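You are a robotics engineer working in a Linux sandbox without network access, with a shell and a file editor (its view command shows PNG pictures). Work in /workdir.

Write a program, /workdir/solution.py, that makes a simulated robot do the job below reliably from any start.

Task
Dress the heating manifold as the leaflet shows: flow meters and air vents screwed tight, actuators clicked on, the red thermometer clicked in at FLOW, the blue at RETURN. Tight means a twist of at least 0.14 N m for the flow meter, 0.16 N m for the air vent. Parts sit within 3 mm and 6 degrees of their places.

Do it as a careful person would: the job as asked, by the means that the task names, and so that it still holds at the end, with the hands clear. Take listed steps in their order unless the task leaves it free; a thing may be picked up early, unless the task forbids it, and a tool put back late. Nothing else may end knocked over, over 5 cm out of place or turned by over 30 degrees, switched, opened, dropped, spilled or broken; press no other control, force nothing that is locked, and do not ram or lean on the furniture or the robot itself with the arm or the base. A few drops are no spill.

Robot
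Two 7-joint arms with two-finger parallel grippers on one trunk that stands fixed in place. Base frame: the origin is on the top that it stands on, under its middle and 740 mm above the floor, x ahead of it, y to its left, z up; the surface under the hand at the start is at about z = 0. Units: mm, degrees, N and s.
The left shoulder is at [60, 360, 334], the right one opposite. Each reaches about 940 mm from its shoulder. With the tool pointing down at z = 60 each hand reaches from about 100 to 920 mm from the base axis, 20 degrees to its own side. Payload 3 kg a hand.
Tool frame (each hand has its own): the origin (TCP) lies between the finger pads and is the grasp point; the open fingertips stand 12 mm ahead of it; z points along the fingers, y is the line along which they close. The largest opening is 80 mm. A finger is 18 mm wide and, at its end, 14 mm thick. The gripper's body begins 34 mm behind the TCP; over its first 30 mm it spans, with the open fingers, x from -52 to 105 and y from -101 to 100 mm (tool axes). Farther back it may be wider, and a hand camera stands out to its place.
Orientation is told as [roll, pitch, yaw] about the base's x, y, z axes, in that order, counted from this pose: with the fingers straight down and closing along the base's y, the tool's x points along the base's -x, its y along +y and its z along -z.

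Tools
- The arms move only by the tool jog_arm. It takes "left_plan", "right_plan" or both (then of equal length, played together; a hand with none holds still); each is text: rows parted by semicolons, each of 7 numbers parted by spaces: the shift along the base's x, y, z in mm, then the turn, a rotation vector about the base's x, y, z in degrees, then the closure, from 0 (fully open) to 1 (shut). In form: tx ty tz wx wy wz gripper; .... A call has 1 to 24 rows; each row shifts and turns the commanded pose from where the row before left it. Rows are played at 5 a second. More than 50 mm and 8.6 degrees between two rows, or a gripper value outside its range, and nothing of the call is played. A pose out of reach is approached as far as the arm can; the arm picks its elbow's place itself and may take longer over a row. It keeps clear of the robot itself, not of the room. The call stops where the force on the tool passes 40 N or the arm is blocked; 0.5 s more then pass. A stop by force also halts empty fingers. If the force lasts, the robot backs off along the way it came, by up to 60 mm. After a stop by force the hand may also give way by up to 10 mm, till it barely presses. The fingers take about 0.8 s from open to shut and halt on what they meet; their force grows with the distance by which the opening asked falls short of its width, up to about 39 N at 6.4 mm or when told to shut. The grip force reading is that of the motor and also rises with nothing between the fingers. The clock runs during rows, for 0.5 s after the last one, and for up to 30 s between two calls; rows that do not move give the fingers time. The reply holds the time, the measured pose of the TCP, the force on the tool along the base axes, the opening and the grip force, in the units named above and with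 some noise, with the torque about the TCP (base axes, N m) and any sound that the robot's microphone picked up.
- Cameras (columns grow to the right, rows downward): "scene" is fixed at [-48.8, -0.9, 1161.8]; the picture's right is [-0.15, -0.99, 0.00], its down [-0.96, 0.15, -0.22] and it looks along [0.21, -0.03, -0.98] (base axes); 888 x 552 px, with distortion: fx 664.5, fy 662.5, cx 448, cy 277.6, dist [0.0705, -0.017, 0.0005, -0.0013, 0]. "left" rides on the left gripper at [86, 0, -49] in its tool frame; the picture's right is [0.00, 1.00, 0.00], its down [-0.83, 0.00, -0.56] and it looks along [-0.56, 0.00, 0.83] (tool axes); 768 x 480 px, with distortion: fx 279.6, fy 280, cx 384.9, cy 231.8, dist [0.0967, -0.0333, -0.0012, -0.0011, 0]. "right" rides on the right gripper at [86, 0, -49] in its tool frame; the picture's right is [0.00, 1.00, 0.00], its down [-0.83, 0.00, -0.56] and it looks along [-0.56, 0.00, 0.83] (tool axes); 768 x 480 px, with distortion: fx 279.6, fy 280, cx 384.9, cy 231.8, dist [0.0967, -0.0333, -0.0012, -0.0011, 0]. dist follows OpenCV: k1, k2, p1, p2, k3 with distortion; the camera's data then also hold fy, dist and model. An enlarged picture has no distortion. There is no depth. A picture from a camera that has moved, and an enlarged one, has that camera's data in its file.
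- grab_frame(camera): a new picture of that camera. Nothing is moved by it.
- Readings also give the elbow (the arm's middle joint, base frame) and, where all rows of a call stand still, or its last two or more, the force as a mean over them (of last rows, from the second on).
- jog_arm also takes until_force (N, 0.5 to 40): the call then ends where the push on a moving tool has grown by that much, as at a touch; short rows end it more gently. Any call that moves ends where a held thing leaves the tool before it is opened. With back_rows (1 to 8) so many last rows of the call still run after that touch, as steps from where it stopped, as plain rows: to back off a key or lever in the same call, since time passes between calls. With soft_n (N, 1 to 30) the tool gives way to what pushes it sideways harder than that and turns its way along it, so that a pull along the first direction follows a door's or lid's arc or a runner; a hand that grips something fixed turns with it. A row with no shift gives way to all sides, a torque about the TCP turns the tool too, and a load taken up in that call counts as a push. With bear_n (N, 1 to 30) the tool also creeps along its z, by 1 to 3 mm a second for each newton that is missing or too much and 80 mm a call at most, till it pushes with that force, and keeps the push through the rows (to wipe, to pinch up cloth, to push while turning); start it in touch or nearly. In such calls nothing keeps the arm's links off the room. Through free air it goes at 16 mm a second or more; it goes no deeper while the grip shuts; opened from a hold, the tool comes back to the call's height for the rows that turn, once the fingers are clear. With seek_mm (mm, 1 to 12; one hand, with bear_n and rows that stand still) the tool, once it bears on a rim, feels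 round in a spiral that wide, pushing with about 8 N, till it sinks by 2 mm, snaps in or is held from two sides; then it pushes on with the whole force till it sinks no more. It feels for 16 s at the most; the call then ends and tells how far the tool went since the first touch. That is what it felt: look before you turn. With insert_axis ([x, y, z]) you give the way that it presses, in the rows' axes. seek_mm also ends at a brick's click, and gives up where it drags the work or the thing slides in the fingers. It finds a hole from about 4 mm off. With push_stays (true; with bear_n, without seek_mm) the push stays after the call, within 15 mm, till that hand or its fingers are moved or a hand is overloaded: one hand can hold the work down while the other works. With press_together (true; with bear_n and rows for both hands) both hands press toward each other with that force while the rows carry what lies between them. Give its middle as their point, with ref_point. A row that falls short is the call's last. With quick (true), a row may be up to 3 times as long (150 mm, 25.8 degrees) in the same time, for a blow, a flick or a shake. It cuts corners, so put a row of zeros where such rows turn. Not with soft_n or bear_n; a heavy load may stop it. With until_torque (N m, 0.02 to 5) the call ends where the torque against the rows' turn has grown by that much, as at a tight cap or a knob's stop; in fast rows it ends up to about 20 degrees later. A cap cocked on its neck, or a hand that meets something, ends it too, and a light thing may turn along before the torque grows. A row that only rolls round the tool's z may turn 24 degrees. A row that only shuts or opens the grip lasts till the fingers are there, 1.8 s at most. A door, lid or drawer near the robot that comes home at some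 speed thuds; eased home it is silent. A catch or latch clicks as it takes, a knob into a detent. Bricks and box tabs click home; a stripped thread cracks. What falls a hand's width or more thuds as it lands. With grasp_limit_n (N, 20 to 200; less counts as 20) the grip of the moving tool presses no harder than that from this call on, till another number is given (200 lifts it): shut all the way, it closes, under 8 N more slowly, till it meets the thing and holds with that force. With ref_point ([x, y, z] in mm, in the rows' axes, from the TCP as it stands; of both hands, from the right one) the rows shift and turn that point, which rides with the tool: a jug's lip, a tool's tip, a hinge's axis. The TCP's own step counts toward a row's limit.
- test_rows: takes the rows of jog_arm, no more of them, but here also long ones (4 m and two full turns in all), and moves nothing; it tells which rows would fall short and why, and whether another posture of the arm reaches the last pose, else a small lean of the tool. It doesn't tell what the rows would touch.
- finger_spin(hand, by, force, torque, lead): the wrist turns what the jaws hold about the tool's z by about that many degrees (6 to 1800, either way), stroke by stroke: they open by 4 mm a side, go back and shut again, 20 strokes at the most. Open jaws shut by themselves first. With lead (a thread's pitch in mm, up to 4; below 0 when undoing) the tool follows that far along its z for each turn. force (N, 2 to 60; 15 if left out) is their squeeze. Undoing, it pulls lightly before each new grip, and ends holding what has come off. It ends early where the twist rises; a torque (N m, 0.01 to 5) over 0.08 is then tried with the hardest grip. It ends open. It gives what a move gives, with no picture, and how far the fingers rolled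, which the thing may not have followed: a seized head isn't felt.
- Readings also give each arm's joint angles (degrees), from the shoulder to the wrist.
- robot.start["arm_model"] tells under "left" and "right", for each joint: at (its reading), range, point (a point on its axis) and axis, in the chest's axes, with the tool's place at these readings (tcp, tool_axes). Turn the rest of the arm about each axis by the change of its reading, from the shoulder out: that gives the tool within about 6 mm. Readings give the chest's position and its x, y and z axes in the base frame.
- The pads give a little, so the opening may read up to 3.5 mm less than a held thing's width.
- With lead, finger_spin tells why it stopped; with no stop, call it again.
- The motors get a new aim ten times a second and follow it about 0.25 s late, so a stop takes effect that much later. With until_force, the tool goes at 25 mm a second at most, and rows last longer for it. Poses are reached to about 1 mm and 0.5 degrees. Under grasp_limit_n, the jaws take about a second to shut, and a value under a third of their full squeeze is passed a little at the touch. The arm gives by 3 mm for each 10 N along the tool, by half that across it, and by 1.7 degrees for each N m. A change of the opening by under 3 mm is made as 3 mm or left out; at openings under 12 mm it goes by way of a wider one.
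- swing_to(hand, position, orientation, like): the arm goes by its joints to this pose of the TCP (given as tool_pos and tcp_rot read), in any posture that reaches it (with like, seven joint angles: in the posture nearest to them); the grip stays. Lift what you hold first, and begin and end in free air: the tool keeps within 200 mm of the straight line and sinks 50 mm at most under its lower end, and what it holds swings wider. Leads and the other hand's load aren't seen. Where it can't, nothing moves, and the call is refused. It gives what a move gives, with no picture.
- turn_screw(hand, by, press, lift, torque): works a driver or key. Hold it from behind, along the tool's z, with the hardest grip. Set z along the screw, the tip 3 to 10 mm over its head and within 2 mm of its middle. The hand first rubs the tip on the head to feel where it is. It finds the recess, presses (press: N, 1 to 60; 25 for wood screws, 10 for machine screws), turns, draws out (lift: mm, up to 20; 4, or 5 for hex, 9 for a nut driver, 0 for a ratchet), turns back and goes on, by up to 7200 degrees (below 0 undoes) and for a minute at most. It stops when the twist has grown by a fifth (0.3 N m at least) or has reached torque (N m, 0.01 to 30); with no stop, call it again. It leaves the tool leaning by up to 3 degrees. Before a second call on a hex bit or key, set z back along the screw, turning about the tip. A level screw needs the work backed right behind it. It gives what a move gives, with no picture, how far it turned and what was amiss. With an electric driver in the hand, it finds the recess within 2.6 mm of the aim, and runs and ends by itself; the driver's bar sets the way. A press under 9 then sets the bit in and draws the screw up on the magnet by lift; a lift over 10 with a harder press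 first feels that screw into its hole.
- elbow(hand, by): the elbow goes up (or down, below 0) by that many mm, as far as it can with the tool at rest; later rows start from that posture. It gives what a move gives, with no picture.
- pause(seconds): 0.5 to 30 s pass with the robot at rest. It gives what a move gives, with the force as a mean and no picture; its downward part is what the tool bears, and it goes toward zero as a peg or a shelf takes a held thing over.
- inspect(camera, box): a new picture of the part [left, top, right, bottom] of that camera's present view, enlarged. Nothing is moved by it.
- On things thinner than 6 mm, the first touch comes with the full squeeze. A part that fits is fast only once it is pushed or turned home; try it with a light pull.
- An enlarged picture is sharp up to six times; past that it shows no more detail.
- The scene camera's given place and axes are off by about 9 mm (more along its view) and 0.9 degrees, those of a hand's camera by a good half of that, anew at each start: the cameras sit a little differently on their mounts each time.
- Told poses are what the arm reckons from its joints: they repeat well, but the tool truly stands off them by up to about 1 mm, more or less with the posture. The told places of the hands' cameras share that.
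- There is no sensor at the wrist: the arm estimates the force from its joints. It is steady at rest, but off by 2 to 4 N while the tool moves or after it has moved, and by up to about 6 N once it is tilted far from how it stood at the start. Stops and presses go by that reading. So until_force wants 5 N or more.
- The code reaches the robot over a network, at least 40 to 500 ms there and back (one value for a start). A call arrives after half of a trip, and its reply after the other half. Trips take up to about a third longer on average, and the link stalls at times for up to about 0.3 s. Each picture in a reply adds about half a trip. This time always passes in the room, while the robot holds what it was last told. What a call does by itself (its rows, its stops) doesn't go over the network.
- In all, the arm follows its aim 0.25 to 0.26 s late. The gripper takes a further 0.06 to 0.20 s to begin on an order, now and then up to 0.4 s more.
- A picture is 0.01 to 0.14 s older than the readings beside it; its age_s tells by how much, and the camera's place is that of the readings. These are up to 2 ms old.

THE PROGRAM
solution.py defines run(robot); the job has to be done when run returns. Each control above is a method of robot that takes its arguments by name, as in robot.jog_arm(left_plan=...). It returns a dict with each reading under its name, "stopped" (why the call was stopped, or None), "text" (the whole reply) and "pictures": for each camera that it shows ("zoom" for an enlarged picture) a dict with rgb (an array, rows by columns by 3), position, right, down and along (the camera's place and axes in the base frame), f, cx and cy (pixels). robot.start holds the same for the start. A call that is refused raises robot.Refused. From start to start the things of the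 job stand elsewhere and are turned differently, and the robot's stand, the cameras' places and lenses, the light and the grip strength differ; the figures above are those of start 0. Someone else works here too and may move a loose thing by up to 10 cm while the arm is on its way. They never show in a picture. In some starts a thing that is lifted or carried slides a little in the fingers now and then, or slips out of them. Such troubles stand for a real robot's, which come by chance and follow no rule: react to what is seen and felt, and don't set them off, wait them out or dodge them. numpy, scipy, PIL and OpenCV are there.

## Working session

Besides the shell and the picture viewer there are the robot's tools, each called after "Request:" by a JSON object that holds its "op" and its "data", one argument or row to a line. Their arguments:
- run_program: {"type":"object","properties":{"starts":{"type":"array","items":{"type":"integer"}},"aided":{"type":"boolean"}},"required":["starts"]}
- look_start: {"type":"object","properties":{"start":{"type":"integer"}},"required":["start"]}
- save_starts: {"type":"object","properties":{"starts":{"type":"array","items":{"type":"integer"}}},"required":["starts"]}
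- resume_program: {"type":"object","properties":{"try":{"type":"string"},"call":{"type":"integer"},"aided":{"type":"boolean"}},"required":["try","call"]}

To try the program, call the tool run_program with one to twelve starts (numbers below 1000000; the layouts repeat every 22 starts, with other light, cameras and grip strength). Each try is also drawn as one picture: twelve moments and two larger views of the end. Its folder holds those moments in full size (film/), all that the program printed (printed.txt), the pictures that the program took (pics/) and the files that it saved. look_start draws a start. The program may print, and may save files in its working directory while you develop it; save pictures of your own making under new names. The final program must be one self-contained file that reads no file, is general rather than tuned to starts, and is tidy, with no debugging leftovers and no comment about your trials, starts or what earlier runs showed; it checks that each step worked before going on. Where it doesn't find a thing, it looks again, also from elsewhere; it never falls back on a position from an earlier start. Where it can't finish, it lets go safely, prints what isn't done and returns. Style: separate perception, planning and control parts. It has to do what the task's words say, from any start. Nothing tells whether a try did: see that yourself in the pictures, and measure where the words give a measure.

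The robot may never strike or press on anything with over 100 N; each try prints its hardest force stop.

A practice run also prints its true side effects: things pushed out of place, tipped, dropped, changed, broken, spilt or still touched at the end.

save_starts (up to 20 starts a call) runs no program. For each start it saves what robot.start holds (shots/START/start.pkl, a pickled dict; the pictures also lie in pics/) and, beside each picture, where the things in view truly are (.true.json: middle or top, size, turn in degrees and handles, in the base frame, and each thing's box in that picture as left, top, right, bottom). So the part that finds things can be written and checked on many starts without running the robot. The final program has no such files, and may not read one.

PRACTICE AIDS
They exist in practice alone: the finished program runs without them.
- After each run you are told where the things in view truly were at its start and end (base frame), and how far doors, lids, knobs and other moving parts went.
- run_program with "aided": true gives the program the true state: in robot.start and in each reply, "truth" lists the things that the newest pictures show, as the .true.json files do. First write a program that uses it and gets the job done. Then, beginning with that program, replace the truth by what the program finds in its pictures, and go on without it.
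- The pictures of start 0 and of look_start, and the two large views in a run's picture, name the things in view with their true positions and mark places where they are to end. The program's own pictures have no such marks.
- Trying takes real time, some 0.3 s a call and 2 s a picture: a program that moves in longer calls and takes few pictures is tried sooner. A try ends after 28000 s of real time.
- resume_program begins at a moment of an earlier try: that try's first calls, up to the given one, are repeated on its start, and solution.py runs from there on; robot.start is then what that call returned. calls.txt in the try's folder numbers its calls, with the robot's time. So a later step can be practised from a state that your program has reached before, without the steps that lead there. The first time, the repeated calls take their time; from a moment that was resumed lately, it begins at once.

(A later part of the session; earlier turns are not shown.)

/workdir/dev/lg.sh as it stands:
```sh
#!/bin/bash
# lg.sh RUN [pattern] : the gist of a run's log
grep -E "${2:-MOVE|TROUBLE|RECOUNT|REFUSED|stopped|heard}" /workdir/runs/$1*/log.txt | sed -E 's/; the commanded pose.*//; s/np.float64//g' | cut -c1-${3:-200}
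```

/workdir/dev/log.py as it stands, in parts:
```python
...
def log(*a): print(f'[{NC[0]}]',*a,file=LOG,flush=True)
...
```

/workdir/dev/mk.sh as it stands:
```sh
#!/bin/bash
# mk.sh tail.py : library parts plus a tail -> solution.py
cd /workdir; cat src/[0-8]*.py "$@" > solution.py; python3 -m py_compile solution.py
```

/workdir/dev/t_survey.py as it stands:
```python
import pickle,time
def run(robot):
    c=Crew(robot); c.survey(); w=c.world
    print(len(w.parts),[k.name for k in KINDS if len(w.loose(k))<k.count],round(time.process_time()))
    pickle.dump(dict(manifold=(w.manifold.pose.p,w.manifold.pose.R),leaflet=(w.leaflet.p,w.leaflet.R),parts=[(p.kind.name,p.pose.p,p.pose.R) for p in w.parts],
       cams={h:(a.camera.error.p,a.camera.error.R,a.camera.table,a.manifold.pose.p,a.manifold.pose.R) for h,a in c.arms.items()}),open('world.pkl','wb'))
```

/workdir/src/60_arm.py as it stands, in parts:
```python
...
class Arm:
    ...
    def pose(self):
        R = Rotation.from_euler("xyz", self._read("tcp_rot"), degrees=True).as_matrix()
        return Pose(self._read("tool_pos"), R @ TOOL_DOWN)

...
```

```bash
cd /workdir; dev/lg.sh 026_start22 'MOVE|TROUBLE|RECOUNT|REFUSED|thud' 170; echo; dev/lg.sh 026_start23 'MOVE|TROUBLE|RECOUNT|REFUSED|thud' 170; echo;  dev/lg.sh 026_start25 'TROUBLE|RECOUNT|REFUSED|thud' 170
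```

```text
[50] RECOUNT gone [] new 20 missing []
[50] MOVE air vent ~ right h28 t90 s0 e0 [ 464.3 -264.    16. ] -> [ 380. -550.   16.] cost 0.8 -0.0 cpu 56
[68] MOVE air vent ^ right h34 t63 s0 e0 [ 379.1 -548.6   16. ] -> [ 380. -550.   27.] cost 0.9 0.4 cpu 61
[94] MOVE flow meter ^ right h42 t72 s0 e0 [328.4 299.5  11. ] -> [330. 300.  28.] cost 0.5 0.5 cpu 70
[118] MOVE flow meter 1 right h44 t0.0 s0.0 e0 [330.2 299.5  28. ] -> [375.  -15.5  94.5] cost 0.1 0.1 cpu 74
[148] MOVE flow meter ^ left h42 t72 s0 e0 [456.5 183.4  11. ] -> [480. 300.  28.] cost 0.9 0.3 cpu 78
[172] MOVE flow meter 2 left h44 t0.0 s0.0 e0 [479.8 300.2  28. ] -> [375.  -65.5  94.5] cost 0.1 0.1 cpu 81
[203] MOVE flow meter ~ right h11 t90 s0 e0 [212.8 208.6  11. ] -> [280. 300.  11.] cost 0.1 0.0 cpu 89
[223] MOVE flow meter ^ right h42 t72 s0 e0 [285.7 302.4  11. ] -> [280. 300.  28.] cost 0.4 0.5 cpu 92
[242] MOVE flow meter 3 right h44 t0.0 s0.0 e0 [279.6 300.5  28. ] -> [ 375.  -115.5   94.5] cost 0.1 0.1 cpu 95
[273] MOVE flow meter ~ right h46 t-70 s-20 e0 [353.1 125.7  11. ] -> [323.2 253.1  11. ] cost 0.1 0.1 cpu 100
[292] MOVE flow meter ^ right h42 t72 s0 e0 [322.4 252.5  11. ] -> [330. 250.  28.] cost 0.2 0.6 cpu 103
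[303] TROUBLE the flow meter slipped out of the fingers
[312] RECOUNT gone [] new [('flow meter', [394.0, 146.0, 11.0])] missing []
[312] MOVE flow meter ~ left h11 t-90 s0 e0 [393.8 146.1  11. ] -> [480. 300.  11.] cost 0.1 0.1 cpu 108
[331] MOVE flow meter ^ right h42 t72 s0 e0 [479.6 299.6  11. ] -> [330. 250.  28.] cost 0.6 0.6 cpu 111
[355] MOVE flow meter 4 right h44 t0.0 s0.0 e0 [329.8 249.9  28. ] -> [ 374.9 -165.5   94.5] cost 0.1 0.1 cpu 115
[388] MOVE air vent at FLOW left h37 t0.0 s0.0 e0 [ 488.8 -189.5   27. ] -> [ 374.9 -230.5   93.5] cost 0.2 0.1 cpu 119
[419] MOVE air vent ^ right h35 t0 s0.0 e0 [ 379.7 -549.7   27. ] -> [380. 250.  27.] cost 0.0 0.1 cpu 134
[444] MOVE air vent at RETURN left h37 t0.0 s0.0 e0 [380.7 250.4  27. ] -> [ 284.9 -230.5   93.5] cost 0.4 0.1 cpu 138
[476] MOVE locking collar 1 right h20 t0.0 s0.0 e0 [213.  141.4   8. ] -> [375.  -15.5  74.5] cost 0.1 0.5 cpu 145
[496] MOVE locking collar 2 right h20 t0.0 s0.0 e0 [148.8 119.2   8. ] -> [375.  -65.5  74.5] cost 0.1 0.5 cpu 151
[514] MOVE locking collar 3 left h20 t0.0 s0.0 e0 [176.7  24.8   8. ] -> [ 375.  -115.5   74.5] cost 0.2 0.5 cpu 155
[525] TROUBLE the locking collar slipped out of the fingers
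[533] RECOUNT gone [] new [('locking collar', [226.0, -33.0, 8.0])] missing []
[533] MOVE locking collar 3 left h20 t0.0 s0.0 e0 [225.9 -32.9   8. ] -> [ 375.  -115.5   74.5] cost 1.1 0.5 cpu 159
[553] MOVE locking collar ^ left h12 t45 s0.0 e0 [ 89.9 159.8   8. ] -> [480. 300.   8.] cost 0.2 0.1 cpu 167
[573] MOVE locking collar 4 left h20 t0.0 s0.0 e0 [480.8 300.1   8. ] -> [ 374.9 -165.5   74.5] cost 0.1 0.5 cpu 170
[594] MOVE red thermometer at FLOW left h28 t0 s0.0 e0 [464.7 -43.8  22. ] -> [375.   53.5  84.1] cost 0.6 0.1 cpu 174
[613] MOVE blue thermometer at RETURN right h28 t0 s0.0 e0 [465.8  32.5  22. ] -> [285.   53.5  84.1] cost 0.6 0.1 cpu 177
[636] MOVE adapter ring 1 left h14 t0.0 s0.0 e0 [ 171.5 -166.7    5.5] -> [285.  -15.5  72. ] cost 0.2 0.6 cpu 182
[655] MOVE adapter ring 2 left h14 t0.0 s0.0 e0 [ 293.3 -322.6    5.5] -> [285.  -65.5  72. ] cost 1.3 0.7 cpu 185
[678] MOVE adapter ring ^ left h9.5 t-15 s0.0 e0 [ 252.5 -422.7    5.5] -> [480.  300.    5.5] cost 0.1 0.2 cpu 194
[700] MOVE adapter ring 3 left h14 t0.0 s0.0 e0 [481.5 299.8   5.5] -> [ 285.  -115.5   72. ] cost 0.1 0.7 cpu 196
[719] MOVE adapter ring ^ right h9.5 t-25 s0.0 e0 [ 584.2 -315.2    5.5] -> [380.  250.    5.5] cost 0.4 0.2 cpu 211
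[742] MOVE adapter ring 4 left h14 t0.0 s0.0 e0 [379.6 250.1   5.5] -> [ 284.9 -165.5   72. ] cost 0.3 0.7 cpu 213
[766] MOVE actuator 1 left h38 t0.0 s0.0 e0 [ 367.7 -325.8   26.5] -> [285.  -15.5  93. ] cost 0.2 0.1 cpu 218
[790] MOVE actuator ^ right h35 t70 s0 e0 [ 376.5 -410.1   20.5] -> [ 330.  -550.    26.5] cost 0.5 0.3 cpu 227
[802] TROUBLE the actuator slipped out of the fingers
[810] RECOUNT gone [] new [('actuator', [359.0, -486.0, 20.0])] missing []
[810] MOVE actuator ^ left h35 t70 s0 e0 [ 478.5 -329.2   20.5] -> [480.  300.   26.5] cost 0.5 0.3 cpu 233
[836] MOVE actuator 2 left h38 t0.0 s0.0 e0 [478.5 298.3  26.5] -> [285.  -65.5  93. ] cost 0.1 0.0 cpu 237
[862] MOVE actuator ^ right h35 t70 s0 e0 [ 513.9 -504.9   20.5] -> [ 530.  -450.    26.5] cost 0.5 0.6 cpu 241
[886] MOVE actuator 3 right h38 t0.0 s0.0 e0 [ 529.8 -449.8   26.5] -> [ 285.  -115.5   93. ] cost 0.0 0.6 cpu 245
[911] MOVE actuator ~ right h26.5 t0.0 s0.0 e1 [ 358.8 -486.1   20.5] -> [ 480.  -500.    20.5] cost 0.1 0.4 cpu 286
[921] TROUBLE the fingers did not close on the actuator
[930] RECOUNT gone [] new [('actuator', [353.0, -494.0, 20.0])] missing []
[930] MOVE actuator ~ right h26.5 t0.0 s0.0 e1 [ 352.7 -493.8   20.5] -> [ 480.  -500.    20.5] cost 0.1 0.4 cpu 330
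[937] TROUBLE the fingers did not close on the actuator
[946] RECOUNT gone [] new [('actuator', [337.0, -512.0, 20.0])] missing []
[946] MOVE actuator ~ right h26.5 t0.0 s0.0 e1 [ 337.1 -512.4   20.5] -> [ 480.  -500.    20.5] cost 0.1 0.3 cpu 372
[953] TROUBLE the fingers did not close on the actuator
[961] RECOUNT gone [] new [('actuator', [314.0, -548.0, 20.0])] missing []
[961] MOVE actuator ~ right h26.5 t0.0 s0.0 e1 [ 314.4 -548.    20.5] -> [ 480.  -500.    20.5] cost 0.1 0.3 cpu 414
[968] TROUBLE the fingers did not close on the actuator
[977] RECOUNT gone [] new [('actuator', [296.0, -575.0, 20.0])] missing []
[977] MOVE actuator ~ right h26 t-70 s0 e0 [ 296.2 -575.3   20.5] -> [ 480.  -500.    20.5] cost 0.5 0.1 cpu 455
[996] MOVE actuator ^ right h35 t70 s0 e0 [ 480.8 -500.5   20.5] -> [ 280.  -400.    26.5] cost 0.3 0.1 cpu 471
[1013] MOVE actuator 4 left h38 t0.0 s0.0 e0 [ 278.9 -397.3   26.5] -> [ 284.9 -165.5   93. ] cost 0.1 -0.0 cpu 473

[52] RECOUNT gone [] new 20 missing []
[52] MOVE flow meter 1 right h44 t0.0 s0.0 e0 [293.1  88.9  28. ] -> [325.2 -63.7  94.5] cost 0.0 0.1 cpu 53
[80] MOVE flow meter ^ right h42 t72 s0 e0 [256.1 191.7  11. ] -> [180. 200.  28.] cost 0.2 0.3 cpu 58
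[99] MOVE flow meter 2 right h44 t0.0 s0.0 e0 [179.5 200.   28. ] -> [ 325.2 -113.7   94.5] cost 0.4 0.1 cpu 61
[130] MOVE flow meter ^ left h42 t72 s0 e0 [352.7 107.7  11. ] -> [480. 400.  28.] cost 0.7 0.3 cpu 65
[155] MOVE flow meter 3 left h44 t0.0 s0.0 e0 [479.9 399.6  28. ] -> [ 325.2 -163.7   94.5] cost 0.1 0.0 cpu 68
[188] MOVE flow meter ~ right h46 t-70 s0 e0 [225.9  86.6  11. ] -> [180. 150.  11.] cost 0.7 0.1 cpu 83
[203] TROUBLE swing_to was refused: it found no way there; nothing moved
[203] REFUSED swing_to swing_to was refused: it found no way there; nothing moved
[205] TROUBLE swing_to was refused: it found no way there; nothing moved
[205] REFUSED swing_to swing_to was refused: it found no way there; nothing moved
[213] MOVE flow meter ^ right h42 t72 s0 e0 [180.  150.4  11. ] -> [380. 300.  28.] cost 0.2 0.6 cpu 97
[215] TROUBLE swing_to was refused: it found no way there; nothing moved
[215] REFUSED swing_to swing_to was refused: it found no way there; nothing moved
[216] TROUBLE swing_to was refused: it found no way there; nothing moved
[216] REFUSED swing_to swing_to was refused: it found no way there; nothing moved
[218] TROUBLE swing_to was refused: it found no way there; nothing moved
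[218] REFUSED swing_to swing_to was refused: it found no way there; nothing moved
[220] TROUBLE swing_to was refused: it found no way there; nothing moved
[220] REFUSED swing_to swing_to was refused: it found no way there; nothing moved
[222] TROUBLE swing_to was refused: it found no way there; nothing moved
[222] REFUSED swing_to swing_to was refused: it found no way there; nothing moved
[224] TROUBLE swing_to was refused: it found no way there; nothing moved
[224] REFUSED swing_to swing_to was refused: it found no way there; nothing moved
[226] TROUBLE swing_to was refused: it found no way there; nothing moved
[226] REFUSED swing_to swing_to was refused: it found no way there; nothing moved
[228] TROUBLE swing_to was refused: it found no way there; nothing moved
[228] REFUSED swing_to swing_to was refused: it found no way there; nothing moved
[230] TROUBLE swing_to was refused: it found no way there; nothing moved
[230] REFUSED swing_to swing_to was refused: it found no way there; nothing moved
[232] TROUBLE swing_to was refused: it found no way there; nothing moved
[232] REFUSED swing_to swing_to was refused: it found no way there; nothing moved
[234] TROUBLE swing_to was refused: it found no way there; nothing moved
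[234] REFUSED swing_to swing_to was refused: it found no way there; nothing moved
[253] MOVE flow meter 4 left h44 t0.0 s0.0 e0 [379.9 299.8  28. ] -> [ 325.2 -213.7   94.5] cost 0.9 0.0 cpu 101
[288] MOVE air vent at FLOW left h37 t0.0 s0.0 e0 [ 404.3 -193.1   27. ] -> [ 325.3 -278.7   93.5] cost 0.1 0.1 cpu 106
[318] MOVE air vent at RETURN left h37 t0.0 s0.0 e0 [ 416.5 -283.9   27. ] -> [ 235.3 -278.8   93.5] cost 0.2 0.1 cpu 110
[330] TROUBLE swing_to was refused: it found no way there; nothing moved
[330] REFUSED swing_to swing_to was refused: it found no way there; nothing moved
[332] TROUBLE swing_to was refused: it found no way there; nothing moved
[332] REFUSED swing_to swing_to was refused: it found no way there; nothing moved
[344] TROUBLE the air vent does not come tight
[348] RECOUNT gone [] new [('air vent', [152.0, -332.0, 16.0])] missing []
[402] RECOUNT gone [('air vent', [152.0, -332.0, 16.0])] new [] missing ['air vent']
[457] RECOUNT gone [] new [] missing ['air vent']
[457] TROUBLE there is no air vent that the arms can get at

[51] RECOUNT gone [] new 20 missing []
[251] TROUBLE swing_to was refused: it found no way there; nothing moved
[251] REFUSED swing_to swing_to was refused: it found no way there; nothing moved
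[259] TROUBLE swing_to was refused: it found no way there; nothing moved
[259] REFUSED swing_to swing_to was refused: it found no way there; nothing moved
[260] TROUBLE swing_to was refused: it found no way there; nothing moved
[260] REFUSED swing_to swing_to was refused: it found no way there; nothing moved
[261] TROUBLE swing_to was refused: it found no way there; nothing moved
[261] REFUSED swing_to swing_to was refused: it found no way there; nothing moved
[262] TROUBLE swing_to was refused: it found no way there; nothing moved
[262] REFUSED swing_to swing_to was refused: it found no way there; nothing moved
[264] TROUBLE swing_to was refused: it found no way there; nothing moved
[264] REFUSED swing_to swing_to was refused: it found no way there; nothing moved
[266] TROUBLE swing_to was refused: it found no way there; nothing moved
[266] REFUSED swing_to swing_to was refused: it found no way there; nothing moved
[267] TROUBLE swing_to was refused: it found no way there; nothing moved
[267] REFUSED swing_to swing_to was refused: it found no way there; nothing moved
[269] TROUBLE swing_to was refused: it found no way there; nothing moved
[269] REFUSED swing_to swing_to was refused: it found no way there; nothing moved
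[271] TROUBLE swing_to was refused: it found no way there; nothing moved
[271] REFUSED swing_to swing_to was refused: it found no way there; nothing moved
[272] TROUBLE swing_to was refused: it found no way there; nothing moved
[272] REFUSED swing_to swing_to was refused: it found no way there; nothing moved
[273] TROUBLE swing_to was refused: it found no way there; nothing moved
[273] REFUSED swing_to swing_to was refused: it found no way there; nothing moved
[274] TROUBLE the right arm stopped on its way
[280] TROUBLE swing_to was refused: it found no way there; nothing moved
[280] REFUSED swing_to swing_to was refused: it found no way there; nothing moved
[782] TROUBLE swing_to was refused: it found no way there; nothing moved
[782] REFUSED swing_to swing_to was refused: it found no way there; nothing moved
```

View /workdir/runs/026_start22/film.png

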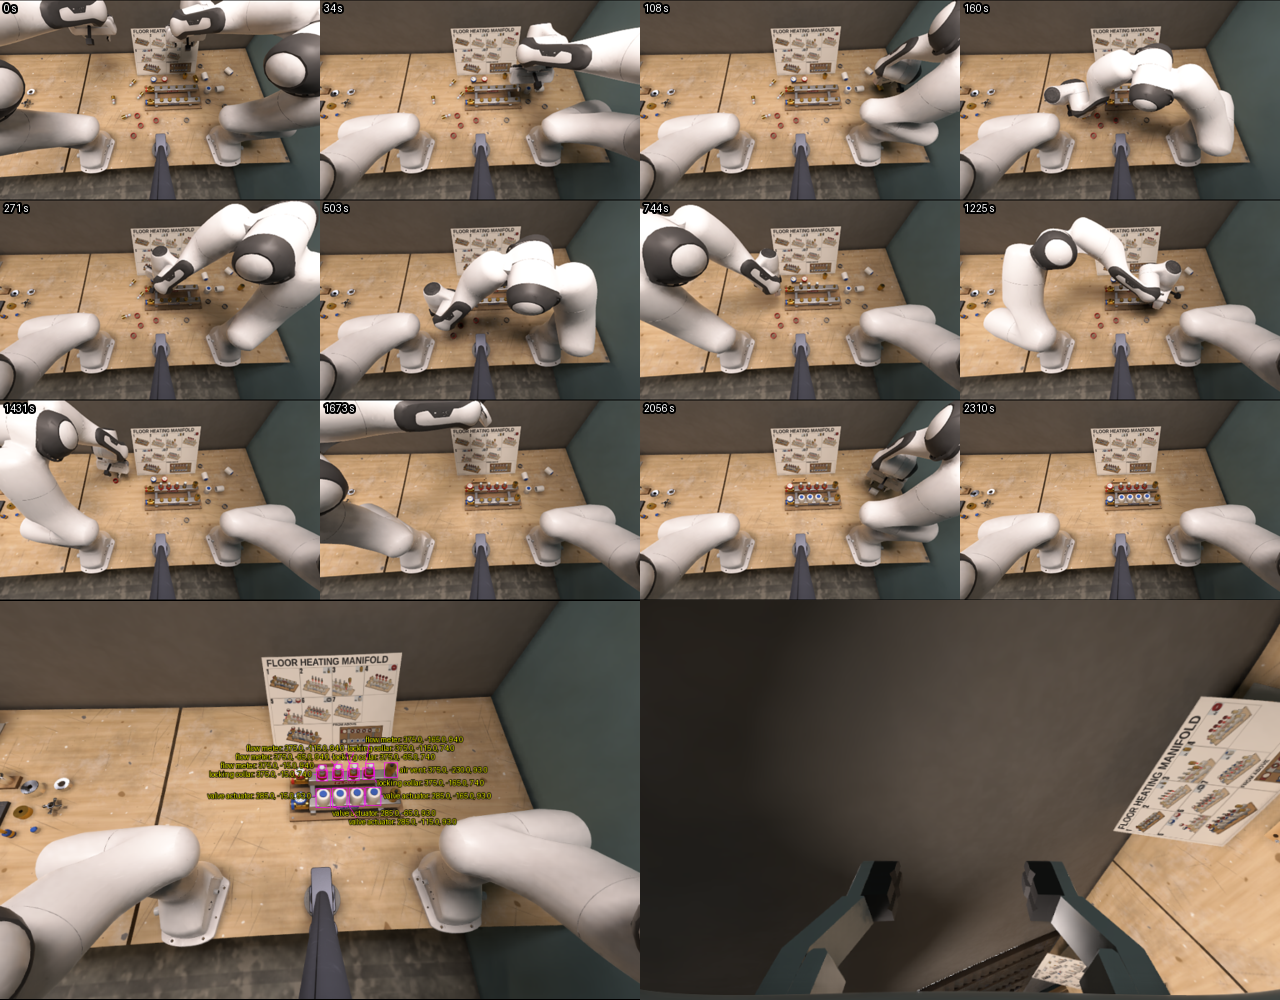

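```bash
cd /workdir; L(){ awk -v a=$2 -v b=$3 '{n=substr($1,2)+0} n>=a&&n<=b' runs/$1*/log.txt | sed -E 's/; the commanded pose.*//' | grep -v REFUSED| cut -c1-${4:-190}; }; L 026_start23 323 348 230; echo; L 026_start22 299 304; echo; L 026_start22 520 526; echo; L 026_start22 797 803; echo; L 026_start22 917 922
cat > dev/L <<'E'
#!/bin/bash
awk -v a=$2 -v b=$3 '{n=substr($1,2)+0} n>=a&&n<=b' /workdir/runs/$1*/log.txt | sed -E 's/; the commanded pose.*//; s/np.float64//g' | grep -v REFUSED| cut -c1-${4:-190}
E
chmod +x dev/L
```

```text
[323]   jog_arm l  t=1031 [ 416.5 -284.4  101.9] F [ 1.  -0.6 -1.8] w 46.4 q7 -148.8 
[324]   locate_resting air vent d=[-0.6 -0.7  0. ] ang=0.0 s=0.90
[325]   jog_arm l  t=1034 [ 415.5 -284.7   93.8] F [ 0.6 -0.3 -0.8] w 46.4 q7 -148.7 
[326] * jog_arm l {'until_force': 14} t=1037 [ 415.9 -284.9   36.8] F [ 2.9 -1.3 -0.9] w 46.4 q7 -148.3 
[327] * jog_arm l {'grasp_limit_n': 200} t=1039 [ 416.  -284.9   37. ] F [ 2.9 -1.2 -0.8] w 31.7 q7 -148.3 
[328]   jog_arm l  t=1040 [ 415.6 -284.5  102. ] F [ 1.3  0.  -2.3] w 31.7 q7 -148.8 
[329]   swing_to l  t=1042 [ 415.8 -284.1  199. ] F [ 1.7  0.4 -1. ] w 31.7 q7 -148.4 
[330] TROUBLE swing_to was refused: it found no way there; nothing moved
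[331]   swing_to l  t=1044 [ 323.9 -291.8  179.8] F [ 3.3 -1.   0.5] w 31.7 q7 -139.8 
[332] TROUBLE swing_to was refused: it found no way there; nothing moved
[333]   jog_arm l  t=1046 [ 235.  -278.9  162.2] F [ 2.5  0.5 -2.6] w 31.7 q7 -128.6 
[334]   jog_arm l  t=1048 [ 235.1 -278.9  161.9] F [ 2.5  0.6 -2.7] w 31.7 q7 -128.6 
[335]   locate_held d=[0.6 0.6 0.1] ang=[0.4 0.5 0. ] s=0.60
[336]   locate_guide d=[-0.  -0.4 -0. ]
[337]   jog_arm l  t=1052 [ 234.9 -278.8  120.3] F [ 2.  -0.9 -1.6] w 31.7 q7 -128.5 
[338] * jog_arm l {'bear_n': 8} t=1055 [ 235.2 -279.1  107.9] F [0.7 1.5 8.7] w 31.7 q7 -128.2 
[339]   jog_arm l  t=1057 [ 235.2 -279.   107.8] F [ 1.9 -2.8  0.5] w 42.5 q7 -128.2 
[340]   jog_arm l  t=1058 [ 235.  -279.2  103.4] F [0.6 0.2 0.1] w 42.5 q7 -127.7 
[341]   jog_arm l  t=1060 [ 235.1 -279.1  107.9] F [ 3.  -0.4 -0.2] w 42.5 q7 -127.7 
[342] * finger_spin l {'by': 856, 'force': 15, 'lead': 1.5} t=1063 [ 235.1 -279.2  107.8] F [ 3.  -0.2 -0.2] w 31.7 q7 -127.7 fingers rolled: 0.0 | strokes: 0 | stopped: the wrist has no room to roll
[343] * finger_spin l {'by': 480, 'force': 15, 'lead': 1.5, 'torque': 0.25} t=1066 [ 235.1 -279.2  107.8] F [ 3.  -0.4 -0.2] w 31.7 q7 -127.7 fingers rolled: 0.0 | strokes: 0 | stopped: the wrist has no room to roll
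[344] * finger_spin l {'by': 480, 'force': 15, 'lead': 1.5, 'torque': 0.25} t=1068 [ 235.1 -279.2  107.8] F [ 3.1 -0.3 -0.1] w 31.7 q7 -127.7 fingers rolled: 0.0 | strokes: 0 | stopped: the wrist has no room to roll
[344] TROUBLE the air vent does not come tight
[345]   jog_arm l  t=1070 [ 234.9 -279.3  162.6] F [ 1.5 -2.7 -0.8] w 31.7 q7 -128.3 
[346]   swing_to l  t=1072 [ 328.4 -224.8  214.3] F [ 0.7 -2.   0.4] w 31.7 q7 -85.6 
[347]   jog_arm l  t=1074 [ 328.  -225.1  214.4] F [ 0.8 -2.   0.3] w 31.7 q7 -85.7 
[348] RECOUNT gone [] new [('air vent', [152.0, -332.0, 16.0])] missing []

[299] * jog_arm r {'grasp_limit_n': 200} t=713 [332.4 265.4  15.8] F [0.5 0.6 0.6] w 15.2 q7 -169.8 head pan, tilt: [-2.4, 65.3]
[300] * jog_arm r  t=714 [332.3 265.5  81.5] F [-0.6  2.2 -0.7] w 15.2 q7 -169.9 head pan, tilt: [-2.4, 65.3]
[301] * swing_to r  t=716 [373.1 226.   75.3] F [ 0.2  1.9 -1.2] w 15.2 q7 -134.3 head pan, tilt: [-2.4, 65.3]
[302] * swing_to r  t=718 [394.7 219.9  93.5] F [ 1.4  0.8 -2.8] w 15.2 q7 -99.5 head pan, tilt: [-2.4, 65.3]
[303] * swing_to r  t=720 [379.4 235.8 110.6] F [ 3.3  1.1 -2.3] w 0.0 q7 -64.9 head pan, tilt: [-2.4, 65.3] | stopped (right hand): the held thing left the tool
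[303] TROUBLE the flow meter slipped out of the fingers
[304] * jog_arm r  t=721 [379.4 235.8 110.5] F [ 3.1  0.9 -2.2] w 30.0 q7 -64.9 head pan, tilt: [-2.4, 65.3]

[520]   locate_resting locking collar d=[ 0.6 -0.4  0. ] ang=0.0 s=0.94
[521] * jog_arm l  t=1346 [177.   24.4  77.5] F [-0.8  1.2 -0.4] w 49.2 q7 53.9 head pan, tilt: [-2.4, 65.3]
[522] * jog_arm l {'until_force': 14} t=1349 [177.1  25.   20. ] F [-1.4  2.8  0.6] w 49.2 q7 61.5 head pan, tilt: [-2.4, 65.3]
[523] * jog_arm l {'grasp_limit_n': 200} t=1351 [177.2  24.9  20.1] F [-1.3  3.   0.9] w 32.4 q7 61.5 head pan, tilt: [-2.4, 65.3]
[524] * jog_arm l  t=1352 [177.   24.3  84.9] F [-2.5  2.1  0. ] w 32.4 q7 52.8 head pan, tilt: [-2.4, 65.3]
[525] * swing_to l  t=1354 [235.2 -35.7 111.6] F [0.1 1.4 1.1] w 0.0 q7 11.0 head pan, tilt: [-2.4, 65.3] | stopped (left hand): the held thing left the tool
[525] TROUBLE the locking collar slipped out of the fingers
[526] * jog_arm l  t=1356 [235.  -35.6 111.5] F [0.2 1.3 1.1] w 47.8 q7 11.1 head pan, tilt: [-2.4, 65.3]

[797] * jog_arm r {'until_force': 14} t=1800 [ 377.  -417.5   20.5] F [0.6 1.3 0.4] w 55.2 q7 -162.7 head pan, tilt: [-2.4, 65.3]
[798] * jog_arm r {'grasp_limit_n': 200} t=1802 [ 377.  -417.5   20.5] F [0.4 1.4 0.5] w 40.0 q7 -162.7 head pan, tilt: [-2.4, 65.3]
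[799] * jog_arm r  t=1803 [ 376.7 -417.2   86. ] F [-0.1  1.  -0.6] w 40.0 q7 -146.9 head pan, tilt: [-2.4, 65.3]
[800] * swing_to r  t=1805 [ 350.5 -403.4   70.3] F [0.9 2.8 0.1] w 40.0 q7 -108.0 head pan, tilt: [-2.4, 65.3]
[801] * swing_to r  t=1806 [ 319.5 -440.6   68.9] F [-0.7  1.7  0.5] w 40.0 q7 -68.1 head pan, tilt: [-2.4, 65.3]
[802] * swing_to r  t=1808 [ 317.2 -516.3   86.5] F [-1.   2.9  1.6] w 0.0 q7 -29.1 head pan, tilt: [-2.4, 65.3] | stopped (right hand): the held thing left the tool
[802] TROUBLE the actuator slipped out of the fingers
[803] * jog_arm r  t=1810 [ 317.1 -516.3   86.4] F [-1.3  2.9  1.6] w 54.8 q7 -29.1 head pan, tilt: [-2.4, 65.3]

[917] * jog_arm r  t=2008 [ 359.5 -486.5   87.1] F [0.7 1.9 0.6] w 67.2 q7 8.7 head pan, tilt: [-2.4, 65.3]
[918]   locate_resting actuator d=[0.6 0.3 0. ] ang=0.7 s=0.83
[919] * jog_arm r  t=2009 [ 359.4 -486.6   79.7] F [1.  2.4 1.7] w 67.2 q7 7.7 head pan, tilt: [-2.4, 65.3]
[920] * jog_arm r {'until_force': 14} t=2012 [ 359.8 -486.3   22.6] F [0.4 1.2 0. ] w 67.2 q7 1.4 head pan, tilt: [-2.4, 65.3]
[921] * jog_arm r {'grasp_limit_n': 200} t=2014 [ 359.7 -486.1   22. ] F [0.5 0.9 0. ] w 36.4 q7 1.3 head pan, tilt: [-2.4, 65.3]
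[921] TROUBLE the fingers did not close on the actuator
[922] * jog_arm r  t=2015 [ 359.7 -486.1   22. ] F [0.4 1.  0. ] w 67.4 q7 1.3 head pan, tilt: [-2.4, 65.3]
```

```bash
cd /workdir; dev/mk.sh dev/t_survey.py; cat dev/eval_plan.py dev/off.py dev/why2.py dev/see.py
```

```text
exec(open('/workdir/dev/off.py').read())
from multiprocessing import Pool
def world_of(f):
    D=pickle.load(open(f,'rb')); s=start(D['start']%22)
    w=World({h:Chain(s['arm_model'][h],Pose(s['chest position'],np.transpose(s['chest axes']))) for h in HANDS})
    w.manifold=Manifold(Pose(*D['manifold'])); w.leaflet=Pose(*D['leaflet']); w.surveyed=True; w.joints={h:w.parked(h) for h in HANDS}
    w.parts=[Part([k for k in KINDS if k.name==n][0],Pose(p,R)) for n,p,R in D['parts']]
    for p in w.parts:
        t=angle_between(p.pose.axis,UP)
        if t<20: p.pose=Pose([*p.middle[:2],6*(p.kind in DIALS)])
        elif t>70: p.pose=p.kind.resting(p.middle,direction(heading_of(p.pose.axis),p.kind.lying))
    return w
def show(w,mv):
    c=max(mv.pick.cost,mv.put.cost); sd=mv.side; k=mv.part.kind
    w.joints[other(sd)]=w.parked(other(sd))
    r1=Router(w,sd,hand_points(round(mv.pick.opening))).route(w.joints[sd],mv.pick.joints)
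    r2=Router(w,sd,np.vstack([hand_points(mv.grip.width),load_points(k,mv.grip.held)]),[mv.part]).route(mv.pick.joints,mv.put.joints); w.joints[sd]=mv.put.joints
    r3=Router(w,sd,hand_points(round(mv.put.opening))).route(w.joints[sd],w.parked(sd))
    mv.part.pose=mv.goal; mv.part.seated=bool(mv.seat)
    return ' '+sd[0].upper()+(k.name.split()[-1][0] if k not in DIALS else 'T')+('' if mv.seat else '^' if mv.goal.axis[2]>.99 else '~')+(f'{mv.grip.tilt:g}' if mv.grip.tilt else '')+('e' if mv.grip.endwise else '')+(f's{mv.grip.skew:g}' if mv.grip.skew else '')+(f'({mv.pick.cost:.1f},{mv.put.cost:.1f})' if c>1.5 else '')+''.join(f'!R{i}' for i,r in enumerate((r1,r2,r3),1) if r is None)
def desc(L): return str([(p.middle.round().astype(int).tolist()[:2],round(heading_of(p.pose.axis)),round(angle_between(p.pose.axis,UP))) for p in L])
def one(f):
    w=world_of(f); o=os.path.basename(f)[:-4]+': '; t0=time.time(); worst=0; S=leaflet_steps(w.manifold)
    coming=[x for s in S[:4] for x in Part(s.kind,s.pose).solids]
    for p in w.loose(VENT):
        for _ in range(3):
            mv=Planner(w,S[4],coming).next_move([p])
            if mv is None: o+=' **NO early '+desc([p]); break
            if mv.seat: break
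            o+=show(w,mv)
    o+=' |'
    for seat in S:
        for _ in range(3):
            if not w.loose(seat.kind): o+=' missing'; break
            t=time.time(); mv=Planner(w,seat).next_move(w.loose(seat.kind)); worst=max(worst,time.time()-t)
            if mv is None: o+=f' **NO {seat.name} '+desc(w.loose(seat.kind)); break
            o+=show(w,mv)
            if mv.seat: break
    return o+f'  [{time.time()-t0:.0f}s max {worst:.0f}s]'
if __name__=='__main__':
    fs=sorted(glob.glob('/workdir/dev/worlds/*.pkl'),key=lambda f:int(os.path.basename(f)[:-4]))
    with Pool(2) as p:
        for o in p.imap(one,[f for f in fs if len(sys.argv)<2 or os.path.basename(f)[:-4] in sys.argv]): print(o,flush=True)
"""offline helpers"""
import glob,json,os,pickle,time,sys
from PIL import Image
exec(''.join(open(f).read() for f in sorted(glob.glob('/workdir/src/[0-8]*.py'))))
np.set_printoptions(precision=2,suppress=True,linewidth=170)
def pic(f):
    j=json.load(open(f[:-4]+'.json')); j['rgb']=np.array(Image.open(f).convert('RGB')); return j
def load(f,cam,screens=(),opening=80):
    v=View(pic(f),cam); tool=v.told*HAND_CAMERA.inverse(); v.name=os.path.basename(f)
    v.screens=[s.moved(tool) for s in fingers(opening)+HAND[:1]]+STAND+list(screens); return v
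def draw(v,bodies,solids=(),gamma=.8,up=1):
    im=(255*(v.rgb/255.)**gamma).astype('u1'); im=cv2.resize(im,None,fx=up,fy=up,interpolation=cv2.INTER_CUBIC)
    def dots(P,col):
        px,seen=v.look(P)
        for u in (px[seen]+.5)*up-.5: cv2.circle(im,(int(u[0]*16),int(u[1]*16)),10,col,-1,cv2.LINE_AA,4)
    for shape,pose in bodies: dots(shape.edges(pose,v.pose.p,max(1,3/up/v.scale(pose.p)))[0],(0,255,0))
    for s in solids:
        P=s.surface(4); L=np.abs(s.pose.local(P))/s.half
        dots(P[(((L>.999).sum(1)>=2) if not s.cylinder else (L[:,2]>.999)&(np.hypot(L[:,0],L[:,1])>.99))&(P[:,2]>-1)],(255,0,255))
    return im
def mont(ims,cols,scale=1,out='/workdir/v/m.png',rot=True):
    ims=[cv2.resize(i[::-1,::-1] if rot else i,None,fx=scale,fy=scale,interpolation=cv2.INTER_AREA) for i in ims]; h=max(i.shape[0] for i in ims); w=max(i.shape[1] for i in ims)
    M=np.zeros((h*-(-len(ims)//cols),w*cols,3),'u1')
    for k,i in enumerate(ims): M[k//cols*h:k//cols*h+i.shape[0],k%cols*w:k%cols*w+i.shape[1]]=i
    Image.fromarray(M).save(out)
def start(n): return pickle.load(open(f'/workdir/shots/{n}/start.pkl','rb'))
class Fake:
    """kinematic stand-in for the robot"""
    class Refused(Exception): pass
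    def __init__(s,n):
        s.start=start(n); s.r={k:v for k,v in s.start.items() if k not in('pictures','arm_model')}; s.n=0
        s.ch={h:Chain(s.start['arm_model'][h],Pose(s.start['chest position'],np.transpose(s.start['chest axes']))) for h in HANDS}
    def swing_to(s,hand,position,orientation,like):
        s.n+=1; s.r=dict(s.r); s.r.update({hand+'_tool_pos':position,hand+'_tcp_rot':orientation,hand+'_joint angles':like}); return s.r
    def jog_arm(s,**k): return s.r
    def grab_frame(s,camera): print('   pic',camera,np.round(s.r[camera+'_tool_pos']),np.round(s.r[camera+'_tcp_rot']),np.round(s.r[camera+'_joint angles']),s.n); return {'pictures':s.start['pictures']}
    def inspect(s,camera,box): return {'pictures':{'zoom':s.start['pictures'][camera]}}
def survey_of(d):
    """calibrated views of a survey run"""
    cams={h:Camera() for h in HANDS}; W=[];Z=[]; last=None
    for f in sorted(glob.glob(d+'/pics/*.png')):
        k=f[:-4].split('_')[-1]
        if '/000_' in f or k=='scene': continue
        if k=='zoom': Z.append(load(f,cams[last]))
        else: last=k; W.append(load(f,cams[k]))
    Z=Z[:-1]
    for h in HANDS: learn_table(cams[h],[v for v in W if v.camera is cams[h]])
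    m0=find_manifold(W); ms={h:calibrate(c,[v for v in W+Z if v.camera is c],m0) for h,c in cams.items()}
    for h in HANDS: cams[h].m=ms[h]
    a,b=ms.values(); m=Manifold(Pose((a.pose.p+b.pose.p)/2,turn(UP*(heading_of(a.pose.R[:,0]+b.pose.R[:,0])))))
    for v in W+Z: v.screens+=m.solids; v.__dict__.pop('depth',None)
    lf=find_leaflet(W,m)
    for v in W+Z: v.screens.append(Leaflet.solid(lf)); v.__dict__.pop('depth',None)
    return W,Z,m,lf,cams,pickle.load(open(d+'/truth.pkl','rb'))
def cached(d):
    f='/tmp/cache_'+os.path.basename(d)+'.pkl'
    if not os.path.exists(f):
        W,Z,m,lf,cams,T=survey_of(d); pickle.dump(([(v.name,[h for h in HANDS if cams[h] is v.camera][0]) for v in W+Z],len(W),(m.pose.p,m.pose.R),(lf.p,lf.R),{h:(c.error.p,c.error.R,c.table) for h,c in cams.items()},T),open(f,'wb'))
    names,n,m,lf,cs,T=pickle.load(open(f,'rb')); m=Manifold(Pose(*m)); lf=Pose(*lf); cams={h:Camera() for h in HANDS}
    for h,c in cams.items(): c.error=Pose(*cs[h][:2]); c.table=cs[h][2]
    V=[load(d+'/pics/'+k,cams[h],m.solids+[Leaflet.solid(lf)]) for k,h in names]
    return V[:n],V[n:],m,lf,cams,T
SURVEYS=sorted(glob.glob('/workdir/runs/019_*')+glob.glob('/workdir/runs/020_*'))
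def truth_error(kind,pose,T):
    c=[t for t in T if kind.name in t['name']]
    if not c: return None
    t=min(c,key=lambda t:np.linalg.norm(kind.middle(pose)-t['centre'])); d=kind.middle(pose)-t['centre']
    return d,angle_between(pose.axis,direction(t['yaw'],t['tilt']))
def found(d):
    return [([k for k in KINDS if k.name==n][0],Pose(p,R)) for n,p,R in pickle.load(open('/tmp/found_'+os.path.basename(d)+'.pkl','rb'))]
def crop(v,k,P,size=200,r=55,dots=True):
    c=k.middle(P); u=v.look(c[None])[0][0]; h=r*v.scale(c); up=size/2/h
    A=np.array([[up,0,size/2-up*u[0]],[0,up,size/2-up*u[1]]])
    im=cv2.warpAffine((255*(v.rgb/255.)**.8).astype('u1'),A,(size,size),flags=cv2.INTER_CUBIC)
    if dots:
        px,seen=v.look(k.edges(P,v.pose.p,r*8/size)[0])
        for w in px[seen]@A[:,:2].T+A[:,2]: cv2.circle(im,(int(w[0]*16),int(w[1]*16)),8,(0,255,0),-1,cv2.LINE_AA,4)
    return im
exec(open('/workdir/dev/why.py').read())
def why(r,tool,width,rise):
    if tool.axis[2]>-.25: return 'up'
    P=tool(hand_points(round(width+5)))
    if P[:,2].min()<1: return 'table%.0f'%P[:,2].min()
    if r.obstacles.gap(P)<1:
        i=int(np.argmin([s.distance(P).min() for s in r.obstacles.solids])); D=r.obstacles.solids[i].distance(P); return 'hit%d@%s:%.0f'%(i,','.join('%d'%x for x in tool.local(P[D.argmin()])),D.min())
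    if r._room(tool,width,rise) is None: return 'room'
    low=r.chain.solve(tool)
    if low is None: return 'ik'
    high=r.chain.solve(tool.shifted(rise*UP),low)
    if high is None or np.abs(high-low).max()>35: return 'ik2'
    gap=min(arm_gap(r.chain,q,r.obstacles) for q in (low,high)); aw=max(r.chain.awkwardness(q) for q in (low,high))
    if gap<8: return 'arm%.0f'%gap
    return ('awk%.1f'%aw+str(low.round().astype(int).tolist())) if aw>1.6 else 'OK%.1f'%r._stop(tool,width,rise,0).cost
def case(n,xy,filled,keep=None):
    w=world_of(f'/workdir/dev/worlds/{n}.pkl'); p=near(w,xy); S=leaflet_steps(w.manifold); done={s.kind for s in S[:filled]}
    w.parts=[q for q in w.parts if q is p or q.kind not in done|{p.kind}]; fill(w,filled)
    print('=====',n,p.kind.name,p.middle,'local',w.manifold.pose.local(p.middle),'axis',p.pose.axis, 'leaflet',w.manifold.pose.local(w.leaflet.p))
    for T,tag in ((FITTING,'fit'),(STANDING,'stand'),(SHIFTING,'shift')):
        for g in T[p.kind]:
            if p.pose.axis[2]>.95 and (abs(g.tilt)>50 or g.endwise or tag=='shift'): continue
            if p.pose.axis[2]<.95 and p.kind not in DIALS and abs(g.tilt)<50 and not g.endwise: continue
            for sd in HANDS:
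                o=[x for x in spy(w,sd,p).pick(g,p.pose) if x!='up']
                if all(x=='ik' for x in o): continue
                if len(o)>3:
                    t=tally(o); best=[x for x in o if x[:2] in('ar','aw','OK')]; best=sorted(best,key=lambda x:(x[:2]=='ar',abs(float(x[3:].split('[')[0]) if x[0]!='O' else 0)))[:1]
                    o=[t,best]
                print(tag,g.height,g.tilt,g.skew,'e'*g.endwise,sd[0],*o)
print({i:(s.pose.p.round().tolist()) for i,s in enumerate(world_of('/workdir/dev/worlds/5.pkl').furniture())})
for a in eval(sys.argv[1]): case(*a)
# see.py start x y [r] : crops of survey pictures round a place
exec(open('/workdir/dev/off.py').read())
ims=[]
for a in eval(sys.argv[1]):
    n,x,y=a[:3]; r=a[3] if len(a)>3 else 110; D=pickle.load(open(f'/workdir/dev/worlds/{n}.pkl','rb')); c=np.array([x,y,15.]); V=[]
    d=D.get('run') or sorted(glob.glob(f'/workdir/runs/02[01]_start{n}')+glob.glob(f'/workdir/runs/019_start{n}'))[-1]
    for f in sorted(glob.glob(d+'/pics/*.png'))[:26]:
        if 'scene' in f: continue
        v=load(f,Camera()); u,seen=v.look(c[None])
        if seen[0] and np.all((u[0]>60)&(u[0]<v.size-60)): V.append((v.scale(c),v))
    for _,v in sorted(V,key=lambda e:-e[0])[:3]:
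        u=v.look(c[None])[0][0]; up=200/(r*v.scale(c)); A=np.array([[up,0,200-up*u[0]],[0,up,200-up*u[1]]])
        ims.append(cv2.warpAffine((255*(v.rgb/255.)**.8).astype('u1'),A,(400,400),flags=cv2.INTER_CUBIC))
mont(ims,3 if len(ims)<=9 else 6,scale=1 if len(ims)<=9 else .65)
```

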